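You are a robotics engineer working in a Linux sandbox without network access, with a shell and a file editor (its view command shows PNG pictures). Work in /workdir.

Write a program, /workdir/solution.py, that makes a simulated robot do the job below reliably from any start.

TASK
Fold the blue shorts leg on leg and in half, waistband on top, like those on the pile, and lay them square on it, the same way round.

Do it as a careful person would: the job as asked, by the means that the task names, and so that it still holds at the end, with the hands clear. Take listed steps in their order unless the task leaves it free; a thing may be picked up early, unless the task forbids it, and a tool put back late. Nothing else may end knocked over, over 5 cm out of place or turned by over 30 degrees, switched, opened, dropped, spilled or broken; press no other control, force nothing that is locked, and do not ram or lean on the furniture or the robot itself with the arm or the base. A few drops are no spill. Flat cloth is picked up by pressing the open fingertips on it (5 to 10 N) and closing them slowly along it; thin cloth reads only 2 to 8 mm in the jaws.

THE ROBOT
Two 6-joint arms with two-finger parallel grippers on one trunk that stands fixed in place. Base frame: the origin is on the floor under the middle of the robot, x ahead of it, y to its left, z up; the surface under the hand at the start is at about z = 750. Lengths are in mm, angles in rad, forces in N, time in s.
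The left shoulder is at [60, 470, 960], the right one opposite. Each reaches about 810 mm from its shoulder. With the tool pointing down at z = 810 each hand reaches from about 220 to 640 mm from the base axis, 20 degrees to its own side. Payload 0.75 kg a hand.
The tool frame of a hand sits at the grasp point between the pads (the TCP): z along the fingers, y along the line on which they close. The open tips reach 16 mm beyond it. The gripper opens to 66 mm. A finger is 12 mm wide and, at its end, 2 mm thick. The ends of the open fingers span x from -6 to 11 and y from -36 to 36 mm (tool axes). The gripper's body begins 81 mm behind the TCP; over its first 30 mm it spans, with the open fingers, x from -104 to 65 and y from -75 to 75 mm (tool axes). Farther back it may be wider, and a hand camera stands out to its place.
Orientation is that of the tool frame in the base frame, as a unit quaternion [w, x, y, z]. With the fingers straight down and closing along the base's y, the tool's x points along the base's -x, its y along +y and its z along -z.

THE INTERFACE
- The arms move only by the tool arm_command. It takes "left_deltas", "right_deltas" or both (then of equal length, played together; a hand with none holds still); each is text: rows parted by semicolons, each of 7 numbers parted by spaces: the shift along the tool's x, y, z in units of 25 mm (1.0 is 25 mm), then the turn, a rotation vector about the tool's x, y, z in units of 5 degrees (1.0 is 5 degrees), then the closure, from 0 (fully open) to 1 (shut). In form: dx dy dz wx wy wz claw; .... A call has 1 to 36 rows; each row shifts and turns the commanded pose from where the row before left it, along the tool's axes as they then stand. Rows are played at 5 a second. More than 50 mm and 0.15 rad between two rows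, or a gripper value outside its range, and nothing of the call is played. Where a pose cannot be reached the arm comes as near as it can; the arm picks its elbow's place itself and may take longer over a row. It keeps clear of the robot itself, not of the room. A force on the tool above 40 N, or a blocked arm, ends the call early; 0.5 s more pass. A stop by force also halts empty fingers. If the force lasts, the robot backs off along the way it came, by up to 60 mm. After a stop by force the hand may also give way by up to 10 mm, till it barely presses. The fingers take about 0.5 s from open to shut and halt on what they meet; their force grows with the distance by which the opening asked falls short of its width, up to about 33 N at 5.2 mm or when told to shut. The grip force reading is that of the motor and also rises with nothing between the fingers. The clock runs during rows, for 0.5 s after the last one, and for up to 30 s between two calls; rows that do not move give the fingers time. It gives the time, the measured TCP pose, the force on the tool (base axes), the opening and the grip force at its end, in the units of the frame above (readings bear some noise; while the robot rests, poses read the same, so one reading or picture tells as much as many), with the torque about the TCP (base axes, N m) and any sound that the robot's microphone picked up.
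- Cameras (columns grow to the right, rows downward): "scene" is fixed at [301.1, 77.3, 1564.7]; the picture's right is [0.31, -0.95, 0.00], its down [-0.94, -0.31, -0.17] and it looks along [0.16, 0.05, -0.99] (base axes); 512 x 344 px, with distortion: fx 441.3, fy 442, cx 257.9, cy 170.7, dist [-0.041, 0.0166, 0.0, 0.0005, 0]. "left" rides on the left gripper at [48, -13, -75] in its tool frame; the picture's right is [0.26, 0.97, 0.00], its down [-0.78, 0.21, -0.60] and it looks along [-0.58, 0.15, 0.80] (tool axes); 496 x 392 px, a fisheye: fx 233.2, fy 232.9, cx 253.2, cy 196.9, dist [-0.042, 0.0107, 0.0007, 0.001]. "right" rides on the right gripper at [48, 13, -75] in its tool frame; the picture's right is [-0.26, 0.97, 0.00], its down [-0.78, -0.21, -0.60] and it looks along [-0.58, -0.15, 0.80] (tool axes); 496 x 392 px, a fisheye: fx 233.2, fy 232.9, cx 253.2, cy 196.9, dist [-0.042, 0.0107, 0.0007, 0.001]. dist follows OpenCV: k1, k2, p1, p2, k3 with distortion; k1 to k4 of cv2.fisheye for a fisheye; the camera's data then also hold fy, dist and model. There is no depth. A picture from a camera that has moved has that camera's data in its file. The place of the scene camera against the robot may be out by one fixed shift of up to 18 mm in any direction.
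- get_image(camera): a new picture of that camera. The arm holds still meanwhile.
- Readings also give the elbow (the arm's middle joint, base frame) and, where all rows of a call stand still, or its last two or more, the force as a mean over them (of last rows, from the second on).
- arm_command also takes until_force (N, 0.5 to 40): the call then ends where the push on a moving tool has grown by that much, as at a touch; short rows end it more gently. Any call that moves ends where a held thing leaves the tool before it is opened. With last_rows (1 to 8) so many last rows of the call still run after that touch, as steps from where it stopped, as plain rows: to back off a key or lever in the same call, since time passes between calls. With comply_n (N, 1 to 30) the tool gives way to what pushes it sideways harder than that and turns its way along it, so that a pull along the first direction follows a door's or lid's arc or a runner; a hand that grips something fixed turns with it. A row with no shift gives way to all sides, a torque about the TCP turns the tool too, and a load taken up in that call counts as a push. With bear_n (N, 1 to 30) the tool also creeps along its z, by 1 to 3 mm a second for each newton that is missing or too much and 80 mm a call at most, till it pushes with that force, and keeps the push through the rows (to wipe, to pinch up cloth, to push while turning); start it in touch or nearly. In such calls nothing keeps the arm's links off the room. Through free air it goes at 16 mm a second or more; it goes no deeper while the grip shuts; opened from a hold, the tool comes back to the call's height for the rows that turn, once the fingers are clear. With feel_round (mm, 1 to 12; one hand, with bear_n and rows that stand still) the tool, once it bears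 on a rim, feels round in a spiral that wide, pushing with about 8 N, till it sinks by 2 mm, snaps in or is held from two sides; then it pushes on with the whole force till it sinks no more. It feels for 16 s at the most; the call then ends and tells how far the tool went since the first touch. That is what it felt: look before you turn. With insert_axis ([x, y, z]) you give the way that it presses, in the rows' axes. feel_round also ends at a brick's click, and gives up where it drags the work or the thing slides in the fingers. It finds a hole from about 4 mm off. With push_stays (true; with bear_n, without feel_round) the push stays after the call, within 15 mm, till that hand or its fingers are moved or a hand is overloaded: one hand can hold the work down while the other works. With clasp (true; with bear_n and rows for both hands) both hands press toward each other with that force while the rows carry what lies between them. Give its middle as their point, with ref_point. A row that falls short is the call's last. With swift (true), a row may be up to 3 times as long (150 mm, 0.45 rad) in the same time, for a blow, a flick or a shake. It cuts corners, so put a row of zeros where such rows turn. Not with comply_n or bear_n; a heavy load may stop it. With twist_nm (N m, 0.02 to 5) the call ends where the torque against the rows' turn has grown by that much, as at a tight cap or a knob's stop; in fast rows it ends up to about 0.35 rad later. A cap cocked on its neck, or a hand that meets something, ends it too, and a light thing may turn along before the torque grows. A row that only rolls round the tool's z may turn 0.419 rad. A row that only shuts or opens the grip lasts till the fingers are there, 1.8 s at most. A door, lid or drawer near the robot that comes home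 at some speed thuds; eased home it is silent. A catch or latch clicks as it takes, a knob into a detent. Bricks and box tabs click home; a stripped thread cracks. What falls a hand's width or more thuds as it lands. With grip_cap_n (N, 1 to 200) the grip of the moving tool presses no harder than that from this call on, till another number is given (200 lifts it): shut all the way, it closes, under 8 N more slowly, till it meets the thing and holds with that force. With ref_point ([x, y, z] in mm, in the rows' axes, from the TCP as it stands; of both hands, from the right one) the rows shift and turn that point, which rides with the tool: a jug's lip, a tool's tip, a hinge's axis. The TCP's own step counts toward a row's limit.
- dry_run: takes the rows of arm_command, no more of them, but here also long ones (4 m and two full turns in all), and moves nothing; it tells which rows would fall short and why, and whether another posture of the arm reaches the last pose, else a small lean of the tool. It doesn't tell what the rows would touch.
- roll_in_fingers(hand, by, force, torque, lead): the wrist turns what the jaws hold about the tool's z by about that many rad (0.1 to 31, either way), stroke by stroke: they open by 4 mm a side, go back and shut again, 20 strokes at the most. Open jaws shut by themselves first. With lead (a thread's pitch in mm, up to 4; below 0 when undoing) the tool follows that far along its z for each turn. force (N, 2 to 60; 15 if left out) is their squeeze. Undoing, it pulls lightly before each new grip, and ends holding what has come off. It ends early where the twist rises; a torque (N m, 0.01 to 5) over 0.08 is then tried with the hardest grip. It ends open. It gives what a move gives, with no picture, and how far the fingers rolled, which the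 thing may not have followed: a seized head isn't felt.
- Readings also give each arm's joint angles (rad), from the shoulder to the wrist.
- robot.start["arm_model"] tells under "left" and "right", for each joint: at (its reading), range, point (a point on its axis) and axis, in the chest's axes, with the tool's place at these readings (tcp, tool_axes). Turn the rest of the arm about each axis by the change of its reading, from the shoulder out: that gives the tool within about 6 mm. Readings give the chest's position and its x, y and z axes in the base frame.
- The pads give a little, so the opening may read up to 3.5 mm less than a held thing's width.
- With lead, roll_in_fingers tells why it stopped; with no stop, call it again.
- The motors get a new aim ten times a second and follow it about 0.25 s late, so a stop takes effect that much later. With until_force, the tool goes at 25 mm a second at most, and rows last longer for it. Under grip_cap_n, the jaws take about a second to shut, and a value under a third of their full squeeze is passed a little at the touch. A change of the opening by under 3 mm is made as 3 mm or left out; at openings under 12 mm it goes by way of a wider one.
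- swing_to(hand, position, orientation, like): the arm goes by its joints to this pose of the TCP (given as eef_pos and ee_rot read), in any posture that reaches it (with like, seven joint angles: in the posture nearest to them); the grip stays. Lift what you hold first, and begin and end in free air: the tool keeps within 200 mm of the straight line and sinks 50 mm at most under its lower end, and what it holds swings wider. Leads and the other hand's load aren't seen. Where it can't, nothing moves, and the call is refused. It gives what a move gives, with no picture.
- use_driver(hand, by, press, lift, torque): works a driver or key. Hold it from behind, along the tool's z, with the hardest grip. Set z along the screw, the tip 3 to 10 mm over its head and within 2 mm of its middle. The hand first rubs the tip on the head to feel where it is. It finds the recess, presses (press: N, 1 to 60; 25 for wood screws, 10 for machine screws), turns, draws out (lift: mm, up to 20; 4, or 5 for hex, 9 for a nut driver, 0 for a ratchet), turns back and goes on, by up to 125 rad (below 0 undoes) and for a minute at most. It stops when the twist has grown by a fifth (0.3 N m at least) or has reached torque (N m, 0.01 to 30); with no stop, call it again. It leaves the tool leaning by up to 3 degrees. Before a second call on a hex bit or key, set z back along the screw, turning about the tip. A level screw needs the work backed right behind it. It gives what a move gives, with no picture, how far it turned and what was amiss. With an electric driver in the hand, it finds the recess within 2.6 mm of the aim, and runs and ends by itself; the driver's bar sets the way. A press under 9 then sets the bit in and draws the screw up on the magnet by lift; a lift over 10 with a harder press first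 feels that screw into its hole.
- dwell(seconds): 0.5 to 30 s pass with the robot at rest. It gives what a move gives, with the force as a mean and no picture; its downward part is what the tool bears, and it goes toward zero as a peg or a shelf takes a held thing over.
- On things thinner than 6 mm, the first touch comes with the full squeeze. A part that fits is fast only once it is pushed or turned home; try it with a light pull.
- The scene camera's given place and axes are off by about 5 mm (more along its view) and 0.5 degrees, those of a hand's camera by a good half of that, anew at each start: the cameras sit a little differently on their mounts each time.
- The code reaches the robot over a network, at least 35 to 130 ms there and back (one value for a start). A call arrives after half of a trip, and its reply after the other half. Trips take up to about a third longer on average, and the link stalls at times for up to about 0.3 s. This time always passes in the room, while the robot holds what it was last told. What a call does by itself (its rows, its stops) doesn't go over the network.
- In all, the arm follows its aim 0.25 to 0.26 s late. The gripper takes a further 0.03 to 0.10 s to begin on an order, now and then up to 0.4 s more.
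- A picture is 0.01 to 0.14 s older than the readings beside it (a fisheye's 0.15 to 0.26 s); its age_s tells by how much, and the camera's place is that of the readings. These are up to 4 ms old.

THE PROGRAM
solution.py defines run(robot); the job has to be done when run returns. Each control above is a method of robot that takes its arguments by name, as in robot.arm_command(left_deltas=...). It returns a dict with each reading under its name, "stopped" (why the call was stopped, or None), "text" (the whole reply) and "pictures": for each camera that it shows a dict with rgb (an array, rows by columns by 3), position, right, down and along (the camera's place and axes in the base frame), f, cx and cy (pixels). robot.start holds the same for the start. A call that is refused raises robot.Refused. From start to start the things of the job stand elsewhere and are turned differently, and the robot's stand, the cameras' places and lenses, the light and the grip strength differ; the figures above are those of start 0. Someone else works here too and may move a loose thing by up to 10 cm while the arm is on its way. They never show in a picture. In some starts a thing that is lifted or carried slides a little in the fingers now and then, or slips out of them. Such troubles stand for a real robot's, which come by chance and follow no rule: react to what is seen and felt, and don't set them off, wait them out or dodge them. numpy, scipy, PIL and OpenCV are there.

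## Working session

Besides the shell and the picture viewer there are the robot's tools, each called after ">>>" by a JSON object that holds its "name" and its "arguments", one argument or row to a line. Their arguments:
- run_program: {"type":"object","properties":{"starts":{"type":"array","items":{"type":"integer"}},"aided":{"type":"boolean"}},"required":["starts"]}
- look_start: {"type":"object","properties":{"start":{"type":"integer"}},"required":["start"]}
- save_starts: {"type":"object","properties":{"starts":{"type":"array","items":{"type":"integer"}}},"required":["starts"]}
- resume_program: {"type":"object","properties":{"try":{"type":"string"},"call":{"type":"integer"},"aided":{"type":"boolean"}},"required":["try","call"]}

Start 0 reads:
t: 0.0
left_eef_pos: [338.9, 245.4, 1064.1]
left_ee_rot: [-0.008, 0.002, 1.0, 0.006]
left_ft_force: [0.0, -0.3, -0.4]
left_ft_torque: [0.02, -0.01, -0.01]
left_finger_gap: 66.0
left_finger_force: 0.2
left_joint angles: [0.677, 0.009, 0.0, 1.55, 0.002, 1.606, 0.674]
left_elbow: [108.0, 430.9, 1260.0]
right_eef_pos: [350.1, -25.2, 973.4]
right_ee_rot: [-0.007, -0.005, 1.0, -0.01]
right_ft_force: [0.5, 0.7, -0.3]
right_ft_torque: [0.0, -0.04, 0.0]
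right_finger_gap: 66.0
right_finger_force: 0.0
right_joint angles: [0.993, 0.689, 0.0, 0.815, 0.002, 1.662, 0.983]
right_elbow: [189.9, -272.0, 1152.8]
chest position: [0.0, 0.1, 960.0]
chest axes: [[1.0, 0.0, 0.0], [0.0, 1.0, 0.0], [0.0, 0.0, 1.0]]
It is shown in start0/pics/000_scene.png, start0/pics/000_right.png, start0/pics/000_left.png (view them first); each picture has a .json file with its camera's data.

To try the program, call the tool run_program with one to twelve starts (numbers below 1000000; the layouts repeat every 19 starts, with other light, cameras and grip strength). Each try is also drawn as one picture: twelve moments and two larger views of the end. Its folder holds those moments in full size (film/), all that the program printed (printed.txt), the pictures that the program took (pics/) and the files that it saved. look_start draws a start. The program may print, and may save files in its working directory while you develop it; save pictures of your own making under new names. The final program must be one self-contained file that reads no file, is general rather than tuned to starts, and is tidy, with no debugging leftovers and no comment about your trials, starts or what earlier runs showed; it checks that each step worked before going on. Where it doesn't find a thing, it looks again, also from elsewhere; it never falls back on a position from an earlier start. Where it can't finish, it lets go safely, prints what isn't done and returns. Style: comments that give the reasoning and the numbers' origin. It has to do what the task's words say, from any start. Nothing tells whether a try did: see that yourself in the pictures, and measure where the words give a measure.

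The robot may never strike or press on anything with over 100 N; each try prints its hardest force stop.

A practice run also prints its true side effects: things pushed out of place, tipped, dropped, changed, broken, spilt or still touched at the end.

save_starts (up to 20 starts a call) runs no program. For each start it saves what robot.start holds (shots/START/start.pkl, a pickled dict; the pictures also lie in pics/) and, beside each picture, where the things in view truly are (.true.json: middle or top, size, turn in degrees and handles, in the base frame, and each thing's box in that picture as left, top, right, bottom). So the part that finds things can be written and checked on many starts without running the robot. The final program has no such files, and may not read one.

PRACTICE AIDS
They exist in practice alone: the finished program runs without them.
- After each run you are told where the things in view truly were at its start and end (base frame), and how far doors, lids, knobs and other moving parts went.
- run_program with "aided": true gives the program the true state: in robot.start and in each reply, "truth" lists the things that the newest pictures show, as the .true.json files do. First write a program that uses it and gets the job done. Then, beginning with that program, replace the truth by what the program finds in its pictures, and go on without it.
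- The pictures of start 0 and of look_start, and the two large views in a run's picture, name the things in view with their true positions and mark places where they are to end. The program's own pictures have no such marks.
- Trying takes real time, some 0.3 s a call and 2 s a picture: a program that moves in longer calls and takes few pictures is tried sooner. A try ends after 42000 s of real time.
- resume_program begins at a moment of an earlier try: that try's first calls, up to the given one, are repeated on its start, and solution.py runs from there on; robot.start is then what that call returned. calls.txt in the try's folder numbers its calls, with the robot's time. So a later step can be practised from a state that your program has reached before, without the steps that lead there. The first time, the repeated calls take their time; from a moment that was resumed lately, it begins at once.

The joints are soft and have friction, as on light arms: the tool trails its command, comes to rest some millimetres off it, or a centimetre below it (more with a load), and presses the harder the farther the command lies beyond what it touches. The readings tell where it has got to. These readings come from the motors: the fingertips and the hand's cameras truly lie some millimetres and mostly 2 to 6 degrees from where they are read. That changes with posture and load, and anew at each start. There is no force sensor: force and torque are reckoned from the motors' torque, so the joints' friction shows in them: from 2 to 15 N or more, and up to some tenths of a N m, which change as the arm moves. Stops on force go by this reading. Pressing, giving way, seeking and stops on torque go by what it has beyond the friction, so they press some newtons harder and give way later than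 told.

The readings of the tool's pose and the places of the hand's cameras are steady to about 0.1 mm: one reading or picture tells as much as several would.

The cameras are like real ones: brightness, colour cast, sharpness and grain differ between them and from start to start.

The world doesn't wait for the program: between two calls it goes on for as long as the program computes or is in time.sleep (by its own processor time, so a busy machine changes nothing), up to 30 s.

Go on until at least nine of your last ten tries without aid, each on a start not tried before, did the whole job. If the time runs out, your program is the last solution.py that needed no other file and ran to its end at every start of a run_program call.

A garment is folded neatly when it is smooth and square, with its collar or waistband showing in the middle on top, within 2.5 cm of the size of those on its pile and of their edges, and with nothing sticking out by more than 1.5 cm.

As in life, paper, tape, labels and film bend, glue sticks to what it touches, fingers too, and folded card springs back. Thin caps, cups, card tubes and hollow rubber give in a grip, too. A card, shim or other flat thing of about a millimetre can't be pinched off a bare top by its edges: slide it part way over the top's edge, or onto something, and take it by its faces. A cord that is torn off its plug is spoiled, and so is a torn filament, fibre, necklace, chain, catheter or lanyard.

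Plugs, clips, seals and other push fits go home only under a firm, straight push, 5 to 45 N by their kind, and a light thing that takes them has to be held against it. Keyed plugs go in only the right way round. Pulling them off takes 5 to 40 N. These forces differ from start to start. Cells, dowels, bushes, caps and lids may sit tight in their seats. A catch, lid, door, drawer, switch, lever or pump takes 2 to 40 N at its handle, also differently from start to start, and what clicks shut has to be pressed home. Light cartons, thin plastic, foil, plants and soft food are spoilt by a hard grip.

```bash
cd /workdir; ls -laR . | head -50; cat start0/pics/*.json; python3 -V; nproc; free -g
```

```text
.:
total 16
drwxr-xr-x  4 agent agent 4096 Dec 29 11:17 .
drwxr-xr-x 22 root  root  4096 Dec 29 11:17 ..
drwxr-xr-x  2 agent agent 4096 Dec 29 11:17 pics
drwxr-xr-x  3 agent agent 4096 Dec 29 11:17 start0

./pics:
total 8
drwxr-xr-x 2 agent agent 4096 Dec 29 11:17 .
drwxr-xr-x 4 agent agent 4096 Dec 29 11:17 ..

./start0:
total 12
drwxr-xr-x 3 agent agent 4096 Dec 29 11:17 .
drwxr-xr-x 4 agent agent 4096 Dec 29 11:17 ..
drwxr-xr-x 2 agent agent 4096 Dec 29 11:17 pics

./start0/pics:
total 748
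drwxr-xr-x 2 agent agent   4096 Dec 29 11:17 .
drwxr-xr-x 3 agent agent   4096 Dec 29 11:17 ..
-rw-r--r-- 1 agent agent    268 Jan  1  1970 000_left.json
-rw-r--r-- 1 agent agent 251107 Jan  1  1970 000_left.png
-rw-r--r-- 1 agent agent    272 Jan  1  1970 000_right.json
-rw-r--r-- 1 agent agent 265146 Jan  1  1970 000_right.png
-rw-r--r-- 1 agent agent    269 Jan  1  1970 000_scene.json
-rw-r--r-- 1 agent agent 224058 Jan  1  1970 000_scene.png
{"position": [290.9, 231.5, 1140.5], "right": [-0.2524, 0.9675, 0.0162], "down": [0.786, 0.1953, 0.5865], "along": [0.5642, 0.1608, -0.8098], "f": 233.2, "cx": 253.2, "cy": 196.9, "fy": 232.9, "dist": [-0.042, 0.0107, 0.0007, 0.001], "model": "fisheye", "age_s": 0.22}{"position": [303.1, -11.7, 1048.4], "right": [0.2473, 0.9687, -0.0229], "down": [0.7859, -0.1867, 0.5896], "along": [0.5668, -0.1637, -0.8074], "f": 233.2, "cx": 253.2, "cy": 196.9, "fy": 232.9, "dist": [-0.042, 0.0107, 0.0007, 0.001], "model": "fisheye", "age_s": 0.177}{"position": [301.1, 77.3, 1564.7], "right": [0.3098, -0.9508, 0.0], "down": [-0.9377, -0.3055, -0.1654], "along": [0.1573, 0.0512, -0.9862], "f": 441.3, "cx": 257.9, "cy": 170.7, "fy": 442.0, "dist": [-0.041, 0.0166, 0.0, 0.0005, 0], "model": "radial", "age_s": 0.077}Python 3.13.15
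2
               total        used        free      shared  buff/cache   available
Mem:               3           0           3           0           0           3
Swap:              0           0           0
```

View /workdir/start0/pics/000_scene.png

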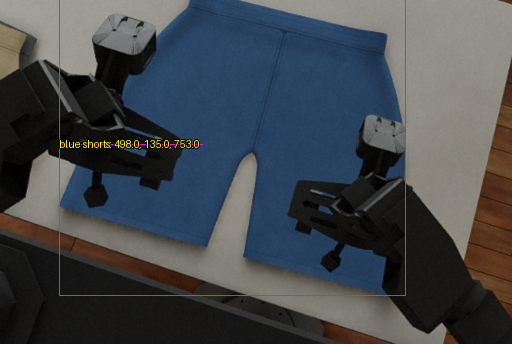

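View /workdir/start0/pics/000_right.png

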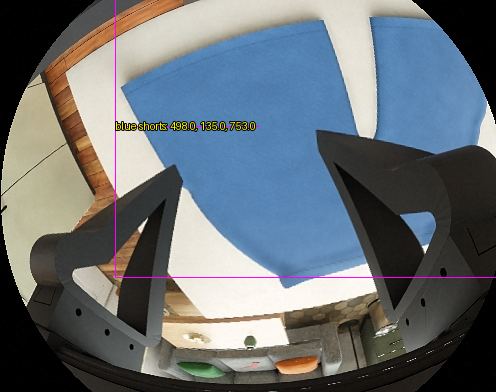

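View /workdir/start0/pics/000_left.png

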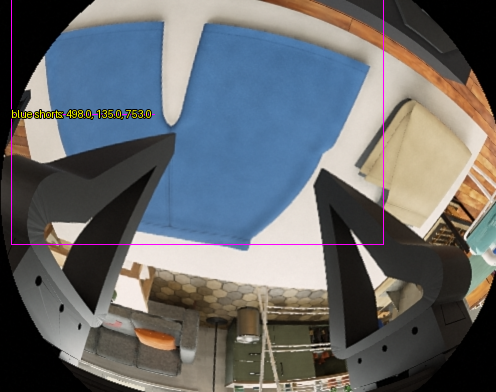

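>>> {"name": "save_starts", "arguments": {
  "starts": [0,1,2,3,4,5,6,7,8,9,10,11,12,13,14,15,16,17,18]
}}

```text
shots/0: start.pkl, pics/000_scene.true.json, pics/000_right.true.json, pics/000_left.true.json
shots/1: start.pkl, pics/000_scene.true.json, pics/000_right.true.json, pics/000_left.true.json
shots/2: start.pkl, pics/000_scene.true.json, pics/000_right.true.json, pics/000_left.true.json
shots/3: start.pkl, pics/000_scene.true.json, pics/000_right.true.json, pics/000_left.true.json
shots/4: start.pkl, pics/000_scene.true.json, pics/000_right.true.json, pics/000_left.true.json
shots/5: start.pkl, pics/000_scene.true.json, pics/000_right.true.json, pics/000_left.true.json
shots/6: start.pkl, pics/000_scene.true.json, pics/000_right.true.json, pics/000_left.true.json
shots/7: start.pkl, pics/000_scene.true.json, pics/000_right.true.json, pics/000_left.true.json
shots/8: start.pkl, pics/000_scene.true.json, pics/000_right.true.json, pics/000_left.true.json
shots/9: start.pkl, pics/000_scene.true.json, pics/000_right.true.json, pics/000_left.true.json
shots/10: start.pkl, pics/000_scene.true.json, pics/000_right.true.json, pics/000_left.true.json
shots/11: start.pkl, pics/000_scene.true.json, pics/000_right.true.json, pics/000_left.true.json
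shots/12: start.pkl, pics/000_scene.true.json, pics/000_right.true.json, pics/000_left.true.json
shots/13: start.pkl, pics/000_scene.true.json, pics/000_right.true.json, pics/000_left.true.json
shots/14: start.pkl, pics/000_scene.true.json, pics/000_right.true.json, pics/000_left.true.json
shots/15: start.pkl, pics/000_scene.true.json, pics/000_right.true.json, pics/000_left.true.json
shots/16: start.pkl, pics/000_scene.true.json, pics/000_right.true.json, pics/000_left.true.json
shots/17: start.pkl, pics/000_scene.true.json, pics/000_right.true.json, pics/000_left.true.json
shots/18: start.pkl, pics/000_scene.true.json, pics/000_right.true.json, pics/000_left.true.json
```

>>> {"name": "look_start", "arguments": {
  "start": 1
}}

```text
t: 0.0
left_eef_pos: [345.7, 70.7, 976.6]
left_ee_rot: [-0.006, 0.002, 1.0, 0.009]
left_ft_force: [-0.5, 1.1, -0.2]
left_ft_torque: [-0.03, 0.04, 0.02]
left_finger_gap: 66.1
left_finger_force: 0.0
left_joint angles: [0.949, 0.499, 0.0, 1.133, 0.0, 1.531, 0.946]
left_elbow: [174.0, 311.1, 1195.1]
right_eef_pos: [340.6, -241.0, 1050.4]
right_ee_rot: [-0.008, -0.002, 1.0, -0.005]
right_ft_force: [0.4, -0.5, 0.7]
right_ft_torque: [-0.06, 0.01, 0.02]
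right_finger_gap: 66.1
right_finger_force: 0.0
right_joint angles: [0.682, 0.023, 0.0, 1.578, 0.003, 1.562, 0.679]
right_elbow: [110.8, -428.0, 1259.0]
chest position: [0.1, -0.0, 960.3]
chest axes: [[1.0, 0.0, 0.0], [0.0, 1.0, 0.0], [0.0, 0.0, 1.0]]
pictures: runs/002_start1/pics/000_scene.png, runs/002_start1/pics/000_right.png, runs/002_start1/pics/000_left.png
```

```bash
cd /workdir; ls -R shots/1 runs; cat shots/1/pics/*.true.json; python3 -c "
import pickle
d=pickle.load(open('shots/1/start.pkl','rb'))
for k,v in d.items():
    if k=='pictures':
        for c,p in v.items(): print(c,{a:(b if a!='rgb' else b.shape) for a,b in p.items()})
    else: print(k,':',v)
"; pip list 2>/dev/null
```

```text
runs:
002_start1

runs/002_start1:
pics

runs/002_start1/pics:
000_left.json
000_left.png
000_right.json
000_right.png
000_scene.json
000_scene.png

shots/1:
pics
start.pkl

shots/1/pics:
000_left.json
000_left.png
000_left.true.json
000_right.json
000_right.png
000_right.true.json
000_scene.json
000_scene.png
000_scene.true.json
{"time_s": 0.0, "things": [{"name": "blue shorts", "centre": [494.0, -110.0, 753.0], "corners": [[705.0, 121.0, 756.0], [213.0, 170.0, 756.0], [304.0, -458.0, 756.0], [761.0, -269.0, 760.0]], "top_z": 767.0, "own_corners": [[304.0, -458.0, 756.0], [213.0, 170.0, 756.0], [705.0, 121.0, 756.0], [761.0, -269.0, 760.0]], "lies_open": 1.0, "neck": [733.0, -76.0, 753.0], "box": [0, -16, 360, 272]}, {"name": "folded beige shorts", "centre": [375.0, 459.0, 774.0], "size": [317.0, 278.0, 16.0], "yaw": -92.0, "tilt": 0, "foot_top_z": [766.0, 782.0], "box": [359, 77, 492, 248]}, {"name": "folded grey shorts", "centre": [367.0, 448.0, 758.0], "size": [317.0, 278.0, 16.0], "yaw": -94.0, "tilt": 0, "foot_top_z": [747.0, 768.0], "box": [353, 76, 440, 220]}]}{"time_s":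 0.0, "things": [{"name": "blue shorts", "centre": [494.0, -110.0, 753.0], "corners": [[705.0, 121.0, 756.0], [213.0, 170.0, 756.0], [304.0, -458.0, 756.0], [761.0, -269.0, 760.0]], "top_z": 767.0, "own_corners": [[304.0, -458.0, 756.0], [213.0, 170.0, 756.0], [705.0, 121.0, 756.0], [761.0, -269.0, 760.0]], "lies_open": 1.0, "neck": [733.0, -76.0, 753.0], "box": [134, -53, 509, 237]}, {"name": "folded beige shorts", "centre": [375.0, 459.0, 774.0], "size": [317.0, 278.0, 16.0], "yaw": -92.0, "tilt": 0, "foot_top_z": [766.0, 782.0]}, {"name": "folded grey shorts", "centre": [367.0, 448.0, 758.0], "size": [317.0, 278.0, 16.0], "yaw": -94.0, "tilt": 0, "foot_top_z": [747.0, 768.0]}]}{"time_s": 0.0, "things": [{"name": "blue shorts", "centre": [494.0, -110.0, 753.0], "corners": [[705.0, 121.0, 756.0], [213.0, 170.0, 756.0], [304.0, -458.0, 756.0], [761.0, -269.0, 760.0]], "top_z": 767.0, "own_corners": [[304.0, -458.0, 756.0], [213.0, 170.0, 756.0], [705.0, 121.0, 756.0], [761.0, -269.0, 760.0]], "lies_open": 1.0, "neck": [733.0, -76.0, 753.0], "box": [94, 62, 471, 347]}, {"name": "folded beige shorts", "centre": [375.0, 459.0, 774.0], "size": [317.0, 278.0, 16.0], "yaw": -92.0, "tilt": 0, "foot_top_z": [766.0, 782.0], "box": [376, -6, 519, 73]}, {"name": "folded grey shorts", "centre": [367.0, 448.0, 758.0], "size": [317.0, 278.0, 16.0], "yaw": -94.0, "tilt": 0, "foot_top_z": [747.0, 768.0], "box": [373, 5, 519, 78]}]}stopped : None
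text : t: 0.0
left_eef_pos: [345.7, 70.7, 976.6]
left_ee_rot: [-0.006, 0.002, 1.0, 0.009]
left_ft_force: [-0.5, 1.1, -0.2]
left_ft_torque: [-0.03, 0.04, 0.02]
left_finger_gap: 66.1
left_finger_force: 0.0
left_joint angles: [0.949, 0.499, 0.0, 1.133, 0.0, 1.531, 0.946]
left_elbow: [174.0, 311.1, 1195.1]
right_eef_pos: [340.6, -241.0, 1050.4]
right_ee_rot: [-0.008, -0.002, 1.0, -0.005]
right_ft_force: [0.4, -0.5, 0.7]
right_ft_torque: [-0.06, 0.01, 0.02]
right_finger_gap: 66.1
right_finger_force: 0.0
right_joint angles: [0.682, 0.023, 0.0, 1.578, 0.003, 1.562, 0.679]
right_elbow: [110.8, -428.0, 1259.0]
chest position: [0.1, -0.0, 960.3]
chest axes: [[1.0, 0.0, 0.0], [0.0, 1.0, 0.0], [0.0, 0.0, 1.0]]
t : 0.0
left_eef_pos : [345.7, 70.7, 976.6]
left_ee_rot : [-0.006, 0.002, 1.0, 0.009]
left_ft_force : [-0.5, 1.1, -0.2]
left_ft_torque : [-0.03, 0.04, 0.02]
left_finger_gap : 66.1
left_finger_force : 0.0
left_joint angles : [0.949, 0.499, 0.0, 1.133, 0.0, 1.531, 0.946]
left_elbow : [174.0, 311.1, 1195.1]
right_eef_pos : [340.6, -241.0, 1050.4]
right_ee_rot : [-0.008, -0.002, 1.0, -0.005]
right_ft_force : [0.4, -0.5, 0.7]
right_ft_torque : [-0.06, 0.01, 0.02]
right_finger_gap : 66.1
right_finger_force : 0.0
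right_joint angles : [0.682, 0.023, 0.0, 1.578, 0.003, 1.562, 0.679]
right_elbow : [110.8, -428.0, 1259.0]
chest position : [0.1, -0.0, 960.3]
chest axes : [[1.0, 0.0, 0.0], [0.0, 1.0, 0.0], [0.0, 0.0, 1.0]]
scene {'position': array([ 434.4, -165.4, 1574.9]), 'right': array([0.7732, 0.6341, 0.    ]), 'down': array([ 0.6173, -0.7527, -0.2292]), 'along': array([-0.1453,  0.1772, -0.9734]), 'f': 441.3, 'cx': 257.9, 'cy': 170.7, 'fy': 442.0, 'dist': array([-0.041 ,  0.0166,  0.    ,  0.0005,  0.    ]), 'model': 'radial', 'age_s': 0.089, 'rgb': (344, 512, 3)}
right {'position': array([ 294.1, -227.5, 1125.8]), 'right': array([ 0.2532,  0.9673, -0.0135]), 'down': array([ 0.7857, -0.1976,  0.5861]), 'along': array([ 0.5643, -0.159 , -0.8101]), 'f': 233.2, 'cx': 253.2, 'cy': 196.9, 'fy': 232.9, 'dist': array([-0.042 ,  0.0107,  0.0007,  0.001 ]), 'model': 'fisheye', 'age_s': 0.194, 'rgb': (392, 496, 3)}
left {'position': array([ 298.6,   55.5, 1052.8]), 'right': array([-0.2531,  0.9672,  0.0206]), 'down': array([0.7834, 0.1924, 0.591 ]), 'along': array([ 0.5676,  0.1657, -0.8065]), 'f': 233.2, 'cx': 253.2, 'cy': 196.9, 'fy': 232.9, 'dist': array([-0.042 ,  0.0107,  0.0007,  0.001 ]), 'model': 'fisheye', 'age_s': 0.191, 'rgb': (392, 496, 3)}
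arm_model : {'left': {'at': [0.94981, 0.49951, 0.00017, 1.13342, 0.00017, 1.53083, 0.94614], 'range': [[-3.05433, 3.05433], [-1.81514, 1.22173], [0.0, 0.0], [0.03491, 3.10669], [-3.05433, 3.05433], [-1.8326, 2.19911], [-3.05433, 3.05433]], 'point': [[60.0, 470.0, -48.0], [60.0, 470.0, 0.0], [60.0, 470.0, 0.0], [174.0, 310.6, 234.8], [290.2, 148.3, 222.4], [348.3, 67.1, 216.2], [346.9, 69.0, 111.5]], 'axis': [[0.0, 0.0, -1.0], [0.8133, 0.5819, 0.0], [0.0, 0.0, 0.0], [0.8133, 0.5819, 0.0], [-0.5808, 0.8117, 0.062], [0.8133, 0.5819, -0.0003], [0.013, -0.0178, 0.9998]], 'slides': [False, False, False, False, False, False, False], 'tcp': [345.7, 70.7, 16.5], 'tool_axes': [[-0.9999, 0.0027, 0.0123], [0.003, 0.9998, 0.0178], [-0.0122, 0.0178, -0.9998]]}, 'right': {'at': [0.68277, 0.02182, 0.0, 1.57743, 0.00279, 1.56172, 0.67893], 'range': [[-3.05433, 3.05433], [-1.81514, 1.22173], [0.0, 0.0], [0.03491, 3.10669], [-3.05433, 3.05433], [-1.8326, 2.19911], [-3.05433, 3.05433]], 'point': [[60.0, -470.0, -48.1], [60.0, -470.0, 0.0], [60.0, -470.0, 0.0], [111.3, -428.3, 298.6], [266.4, -302.2, 292.9], [343.9, -239.1, 290.1], [342.2, -240.1, 185.4]], 'axis': [[0.0, 0.0, 1.0], [-0.6309, 0.7758, 0.0], [0.0, 0.0, 0.0], [-0.6309, 0.7758, 0.0], [0.7755, 0.6307, -0.0284], [-0.6309, 0.7759, 0.0029], [-0.0169, -0.01, -0.9998]], 'slides': [False, False, False, False, False, False, False], 'tcp': [340.6, -241.1, 90.4], 'tool_axes': [[-0.9999, -0.0029, 0.0161], [-0.0031, 0.9999, -0.01], [-0.0161, -0.01, -0.9998]]}}
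```

```bash
cd /workdir; mkdir -p work; python3 -c "
from PIL import Image, ImageDraw
import numpy as np
for part,rng in enumerate([range(0,7),range(7,13),range(13,19)]):
    rng=list(rng)
    W=Image.new('RGB',(512+2*435,344*len(rng)))
    for i,s in enumerate(rng):
        W.paste(Image.open(f'shots/{s}/pics/000_scene.png'),(0,344*i))
        W.paste(Image.open(f'shots/{s}/pics/000_left.png').resize((435,344)),(512,344*i))
        W.paste(Image.open(f'shots/{s}/pics/000_right.png').resize((435,344)),(512+435,344*i))
        ImageDraw.Draw(W).text((5,344*i+5),str(s),fill='yellow')
    W.save(f'work/all{part}.png')
"; for s in $(seq 0 18); do echo $s; cat shots/$s/pics/000_scene.true.json; echo; done
```

```text
0
{"time_s": 0.0, "things": [{"name": "blue shorts", "centre": [498.0, 135.0, 753.0], "corners": [[729.0, 346.0, 757.0], [244.0, 439.0, 756.0], [277.0, -194.0, 756.0], [749.0, -47.0, 760.0]], "top_z": 767.0, "own_corners": [[277.0, -194.0, 756.0], [244.0, 439.0, 756.0], [729.0, 346.0, 757.0], [749.0, -47.0, 760.0]], "lies_open": 1.0, "neck": [739.0, 147.0, 753.0], "box": [59, -6, 405, 295]}]}
1
{"time_s": 0.0, "things": [{"name": "blue shorts", "centre": [494.0, -110.0, 753.0], "corners": [[705.0, 121.0, 756.0], [213.0, 170.0, 756.0], [304.0, -458.0, 756.0], [761.0, -269.0, 760.0]], "top_z": 767.0, "own_corners": [[304.0, -458.0, 756.0], [213.0, 170.0, 756.0], [705.0, 121.0, 756.0], [761.0, -269.0, 760.0]], "lies_open": 1.0, "neck": [733.0, -76.0, 753.0], "box": [94, 62, 471, 347]}, {"name": "folded beige shorts", "centre": [375.0, 459.0, 774.0], "size": [317.0, 278.0, 16.0], "yaw": -92.0, "tilt": 0, "foot_top_z": [766.0, 782.0], "box": [376, -6, 519, 73]}, {"name": "folded grey shorts", "centre": [367.0, 448.0, 758.0], "size": [317.0, 278.0, 16.0], "yaw": -94.0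, "tilt": 0, "foot_top_z": [747.0, 768.0], "box": [373, 5, 519, 78]}]}
2
{"time_s": 0.0, "things": [{"name": "blue shorts", "centre": [462.0, 64.0, 753.0], "corners": [[233.0, 388.0, 756.0], [215.0, -246.0, 756.0], [698.0, -137.0, 760.0], [709.0, 256.0, 757.0]], "top_z": 767.0, "own_corners": [[215.0, -246.0, 756.0], [233.0, 388.0, 756.0], [709.0, 256.0, 757.0], [698.0, -137.0, 760.0]], "lies_open": 1.0, "neck": [704.0, 57.0, 753.0], "box": [142, 57, 493, 282]}, {"name": "folded beige shorts", "centre": [424.0, 645.0, 774.0], "size": [317.0, 278.0, 16.0], "yaw": -88.0, "tilt": 0, "foot_top_z": [766.0, 782.0], "box": [-3, 121, 97, 250]}, {"name": "folded grey shorts", "centre": [417.0, 631.0, 758.0], "size": [317.0, 278.0, 16.0], "yaw": -91.0, "tilt": 0, "foot_top_z": [747.0, 768.0], "box": [42, 121, 104, 248]}]}
3
{"time_s": 0.0, "things": [{"name": "blue shorts", "centre": [498.0, 135.0, 753.0], "corners": [[729.0, 346.0, 757.0], [244.0, 439.0, 756.0], [277.0, -194.0, 756.0], [749.0, -47.0, 760.0]], "top_z": 767.0, "own_corners": [[277.0, -194.0, 756.0], [244.0, 439.0, 756.0], [729.0, 346.0, 757.0], [749.0, -47.0, 760.0]], "lies_open": 1.0, "neck": [739.0, 147.0, 753.0], "box": [120, 35, 472, 279]}, {"name": "folded beige shorts", "centre": [504.0, 669.0, 774.0], "size": [317.0, 278.0, 16.0], "yaw": -72.0, "tilt": 0, "foot_top_z": [766.0, 782.0], "box": [-3, 60, 101, 188]}, {"name": "folded grey shorts", "centre": [497.0, 667.0, 758.0], "size": [317.0, 278.0, 16.0], "yaw": -74.0, "tilt": 0, "foot_top_z": [747.0, 768.0], "box": [33, 61, 104, 188]}]}
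4
{"time_s": 0.0, "things": [{"name": "blue shorts", "centre": [448.0, -65.0, 753.0], "corners": [[679.0, 146.0, 757.0], [194.0, 239.0, 756.0], [227.0, -394.0, 756.0], [699.0, -247.0, 760.0]], "top_z": 767.0, "own_corners": [[227.0, -394.0, 756.0], [194.0, 239.0, 756.0], [679.0, 146.0, 757.0], [699.0, -247.0, 760.0]], "lies_open": 1.0, "neck": [689.0, -53.0, 753.0], "box": [117, 143, 459, 347]}]}
5
{"time_s": 0.0, "things": [{"name": "blue shorts", "centre": [484.0, 105.0, 753.0], "corners": [[716.0, 314.0, 757.0], [232.0, 410.0, 757.0], [261.0, -223.0, 756.0], [734.0, -78.0, 760.0]], "top_z": 767.0, "own_corners": [[261.0, -223.0, 756.0], [232.0, 410.0, 757.0], [716.0, 314.0, 757.0], [734.0, -78.0, 760.0]], "lies_open": 1.0, "neck": [726.0, 116.0, 753.0], "box": [58, 84, 437, 347]}]}
6
{"time_s": 0.0, "things": [{"name": "blue shorts", "centre": [448.0, 85.0, 753.0], "corners": [[679.0, 296.0, 757.0], [194.0, 389.0, 756.0], [227.0, -244.0, 756.0], [699.0, -97.0, 760.0]], "top_z": 767.0, "own_corners": [[227.0, -244.0, 756.0], [194.0, 389.0, 756.0], [679.0, 296.0, 757.0], [699.0, -97.0, 760.0]], "lies_open": 1.0, "neck": [689.0, 97.0, 753.0], "box": [96, -6, 471, 338]}]}
7
{"time_s": 0.0, "things": [{"name": "blue shorts", "centre": [452.0, 56.0, 753.0], "corners": [[686.0, 263.0, 756.0], [203.0, 364.0, 756.0], [226.0, -270.0, 756.0], [700.0, -130.0, 760.0]], "top_z": 767.0, "own_corners": [[226.0, -270.0, 756.0], [203.0, 364.0, 756.0], [686.0, 263.0, 756.0], [700.0, -130.0, 760.0]], "lies_open": 1.0, "neck": [694.0, 65.0, 753.0], "box": [84, 80, 458, 327]}]}
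8
{"time_s": 0.0, "things": [{"name": "blue shorts", "centre": [431.0, 17.0, 753.0], "corners": [[673.0, 215.0, 756.0], [194.0, 335.0, 756.0], [192.0, -299.0, 756.0], [671.0, -179.0, 760.0]], "top_z": 767.0, "own_corners": [[192.0, -299.0, 756.0], [194.0, 335.0, 756.0], [673.0, 215.0, 756.0], [671.0, -179.0, 760.0]], "lies_open": 1.0, "neck": [673.0, 16.0, 753.0], "box": [95, 59, 449, 347]}]}
9
{"time_s": 0.0, "things": [{"name": "blue shorts", "centre": [436.0, 56.0, 753.0], "corners": [[666.0, 268.0, 757.0], [180.0, 359.0, 757.0], [217.0, -274.0, 756.0], [688.0, -125.0, 760.0]], "top_z": 767.0, "own_corners": [[217.0, -274.0, 756.0], [180.0, 359.0, 757.0], [666.0, 268.0, 757.0], [688.0, -125.0, 760.0]], "lies_open": 1.0, "neck": [677.0, 70.0, 753.0], "box": [96, 16, 444, 347]}]}
10
{"time_s": 0.0, "things": [{"name": "blue shorts", "centre": [448.0, 85.0, 753.0], "corners": [[679.0, 296.0, 757.0], [194.0, 389.0, 756.0], [227.0, -244.0, 756.0], [699.0, -97.0, 760.0]], "top_z": 767.0, "own_corners": [[227.0, -244.0, 756.0], [194.0, 389.0, 756.0], [679.0, 296.0, 757.0], [699.0, -97.0, 760.0]], "lies_open": 1.0, "neck": [689.0, 97.0, 753.0], "box": [111, 79, 463, 347]}, {"name": "folded beige shorts", "centre": [427.0, 616.0, 774.0], "size": [317.0, 278.0, 16.0], "yaw": -90.0, "tilt": 0, "foot_top_z": [766.0, 782.0], "box": [26, 277, 66, 347]}, {"name": "folded grey shorts", "centre": [419.0, 603.0, 758.0], "size": [317.0, 278.0, 16.0], "yaw": -92.0, "tilt": 0, "foot_top_z": [747.0, 768.0], "box": [53, 278, 71, 347]}]}
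11
{"time_s": 0.0, "things": [{"name": "blue shorts", "centre": [448.0, -65.0, 753.0], "corners": [[679.0, 146.0, 757.0], [194.0, 239.0, 756.0], [227.0, -394.0, 756.0], [699.0, -247.0, 760.0]], "top_z": 767.0, "own_corners": [[227.0, -394.0, 756.0], [194.0, 239.0, 756.0], [679.0, 146.0, 757.0], [699.0, -247.0, 760.0]], "lies_open": 1.0, "neck": [689.0, -53.0, 753.0], "box": [120, 130, 443, 348]}, {"name": "folded beige shorts", "centre": [400.0, 443.0, 774.0], "size": [317.0, 278.0, 16.0], "yaw": -109.0, "tilt": 0, "foot_top_z": [766.0, 782.0], "box": [471, 220, 519, 328]}, {"name": "folded grey shorts", "centre": [400.0, 445.0, 758.0], "size": [317.0, 278.0, 16.0], "yaw": -111.0, "tilt": 0, "foot_top_z": [747.0, 768.0], "box": [463, 222, 519, 347]}]}
12
{"time_s": 0.0, "things": [{"name": "blue shorts", "centre": [471.0, -11.0, 753.0], "corners": [[713.0, 187.0, 756.0], [233.0, 306.0, 756.0], [233.0, -328.0, 756.0], [712.0, -206.0, 760.0]], "top_z": 767.0, "own_corners": [[233.0, -328.0, 756.0], [233.0, 306.0, 756.0], [713.0, 187.0, 756.0], [712.0, -206.0, 760.0]], "lies_open": 1.0, "neck": [713.0, -11.0, 753.0], "box": [61, 153, 398, 348]}]}
13
{"time_s": 0.0, "things": [{"name": "blue shorts", "centre": [459.0, 52.0, 753.0], "corners": [[698.0, 254.0, 756.0], [217.0, 366.0, 756.0], [226.0, -269.0, 756.0], [703.0, -140.0, 760.0]], "top_z": 767.0, "own_corners": [[226.0, -269.0, 756.0], [217.0, 366.0, 756.0], [698.0, 254.0, 756.0], [703.0, -140.0, 760.0]], "lies_open": 1.0, "neck": [701.0, 55.0, 753.0], "box": [61, 131, 418, 347]}]}
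14
{"time_s": 0.0, "things": [{"name": "blue shorts", "centre": [449.0, -97.0, 753.0], "corners": [[678.0, 115.0, 757.0], [193.0, 205.0, 756.0], [230.0, -428.0, 756.0], [701.0, -277.0, 760.0]], "top_z": 767.0, "own_corners": [[230.0, -428.0, 756.0], [193.0, 205.0, 756.0], [678.0, 115.0, 757.0], [701.0, -277.0, 760.0]], "lies_open": 1.0, "neck": [690.0, -83.0, 753.0], "box": [95, 37, 448, 301]}]}
15
{"time_s": 0.0, "things": [{"name": "blue shorts", "centre": [432.0, 2.0, 753.0], "corners": [[666.0, 209.0, 757.0], [182.0, 310.0, 756.0], [207.0, -324.0, 756.0], [680.0, -184.0, 760.0]], "top_z": 767.0, "own_corners": [[207.0, -324.0, 756.0], [182.0, 310.0, 756.0], [666.0, 209.0, 757.0], [680.0, -184.0, 760.0]], "lies_open": 1.0, "neck": [674.0, 11.0, 753.0], "box": [80, 58, 440, 310]}]}
16
{"time_s": 0.0, "things": [{"name": "blue shorts", "centre": [469.0, -14.0, 753.0], "corners": [[710.0, 185.0, 757.0], [230.0, 302.0, 757.0], [232.0, -332.0, 756.0], [711.0, -208.0, 760.0]], "top_z": 767.0, "own_corners": [[232.0, -332.0, 756.0], [230.0, 302.0, 757.0], [710.0, 185.0, 757.0], [711.0, -208.0, 760.0]], "lies_open": 1.0, "neck": [711.0, -13.0, 753.0], "box": [115, -6, 449, 283]}, {"name": "folded beige shorts", "centre": [421.0, 560.0, 774.0], "size": [317.0, 278.0, 16.0], "yaw": -86.0, "tilt": 0, "foot_top_z": [766.0, 782.0], "box": [-3, 178, 4, 190]}]}
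17
{"time_s": 0.0, "things": [{"name": "blue shorts", "centre": [448.0, 135.0, 753.0], "corners": [[679.0, 346.0, 757.0], [194.0, 439.0, 756.0], [227.0, -194.0, 756.0], [699.0, -47.0, 760.0]], "top_z": 767.0, "own_corners": [[227.0, -194.0, 756.0], [194.0, 439.0, 756.0], [679.0, 346.0, 757.0], [699.0, -47.0, 760.0]], "lies_open": 1.0, "neck": [689.0, 147.0, 753.0], "box": [85, -6, 453, 302]}]}
18
{"time_s": 0.0, "things": [{"name": "blue shorts", "centre": [448.0, 85.0, 753.0], "corners": [[679.0, 296.0, 757.0], [194.0, 389.0, 756.0], [227.0, -244.0, 756.0], [699.0, -97.0, 760.0]], "top_z": 767.0, "own_corners": [[227.0, -244.0, 756.0], [194.0, 389.0, 756.0], [679.0, 296.0, 757.0], [699.0, -97.0, 760.0]], "lies_open": 1.0, "neck": [689.0, 97.0, 753.0], "box": [87, 119, 460, 347]}, {"name": "folded beige shorts", "centre": [370.0, 603.0, 774.0], "size": [317.0, 278.0, 16.0], "yaw": -83.0, "tilt": 0, "foot_top_z": [766.0, 782.0], "box": [458, 321, 518, 347]}, {"name": "folded grey shorts", "centre": [365.0, 593.0, 758.0], "size": [317.0, 278.0, 16.0], "yaw": -85.0, "tilt": 0, "foot_top_z": [747.0, 768.0], "box": [450, 315, 466, 345]}]}
```

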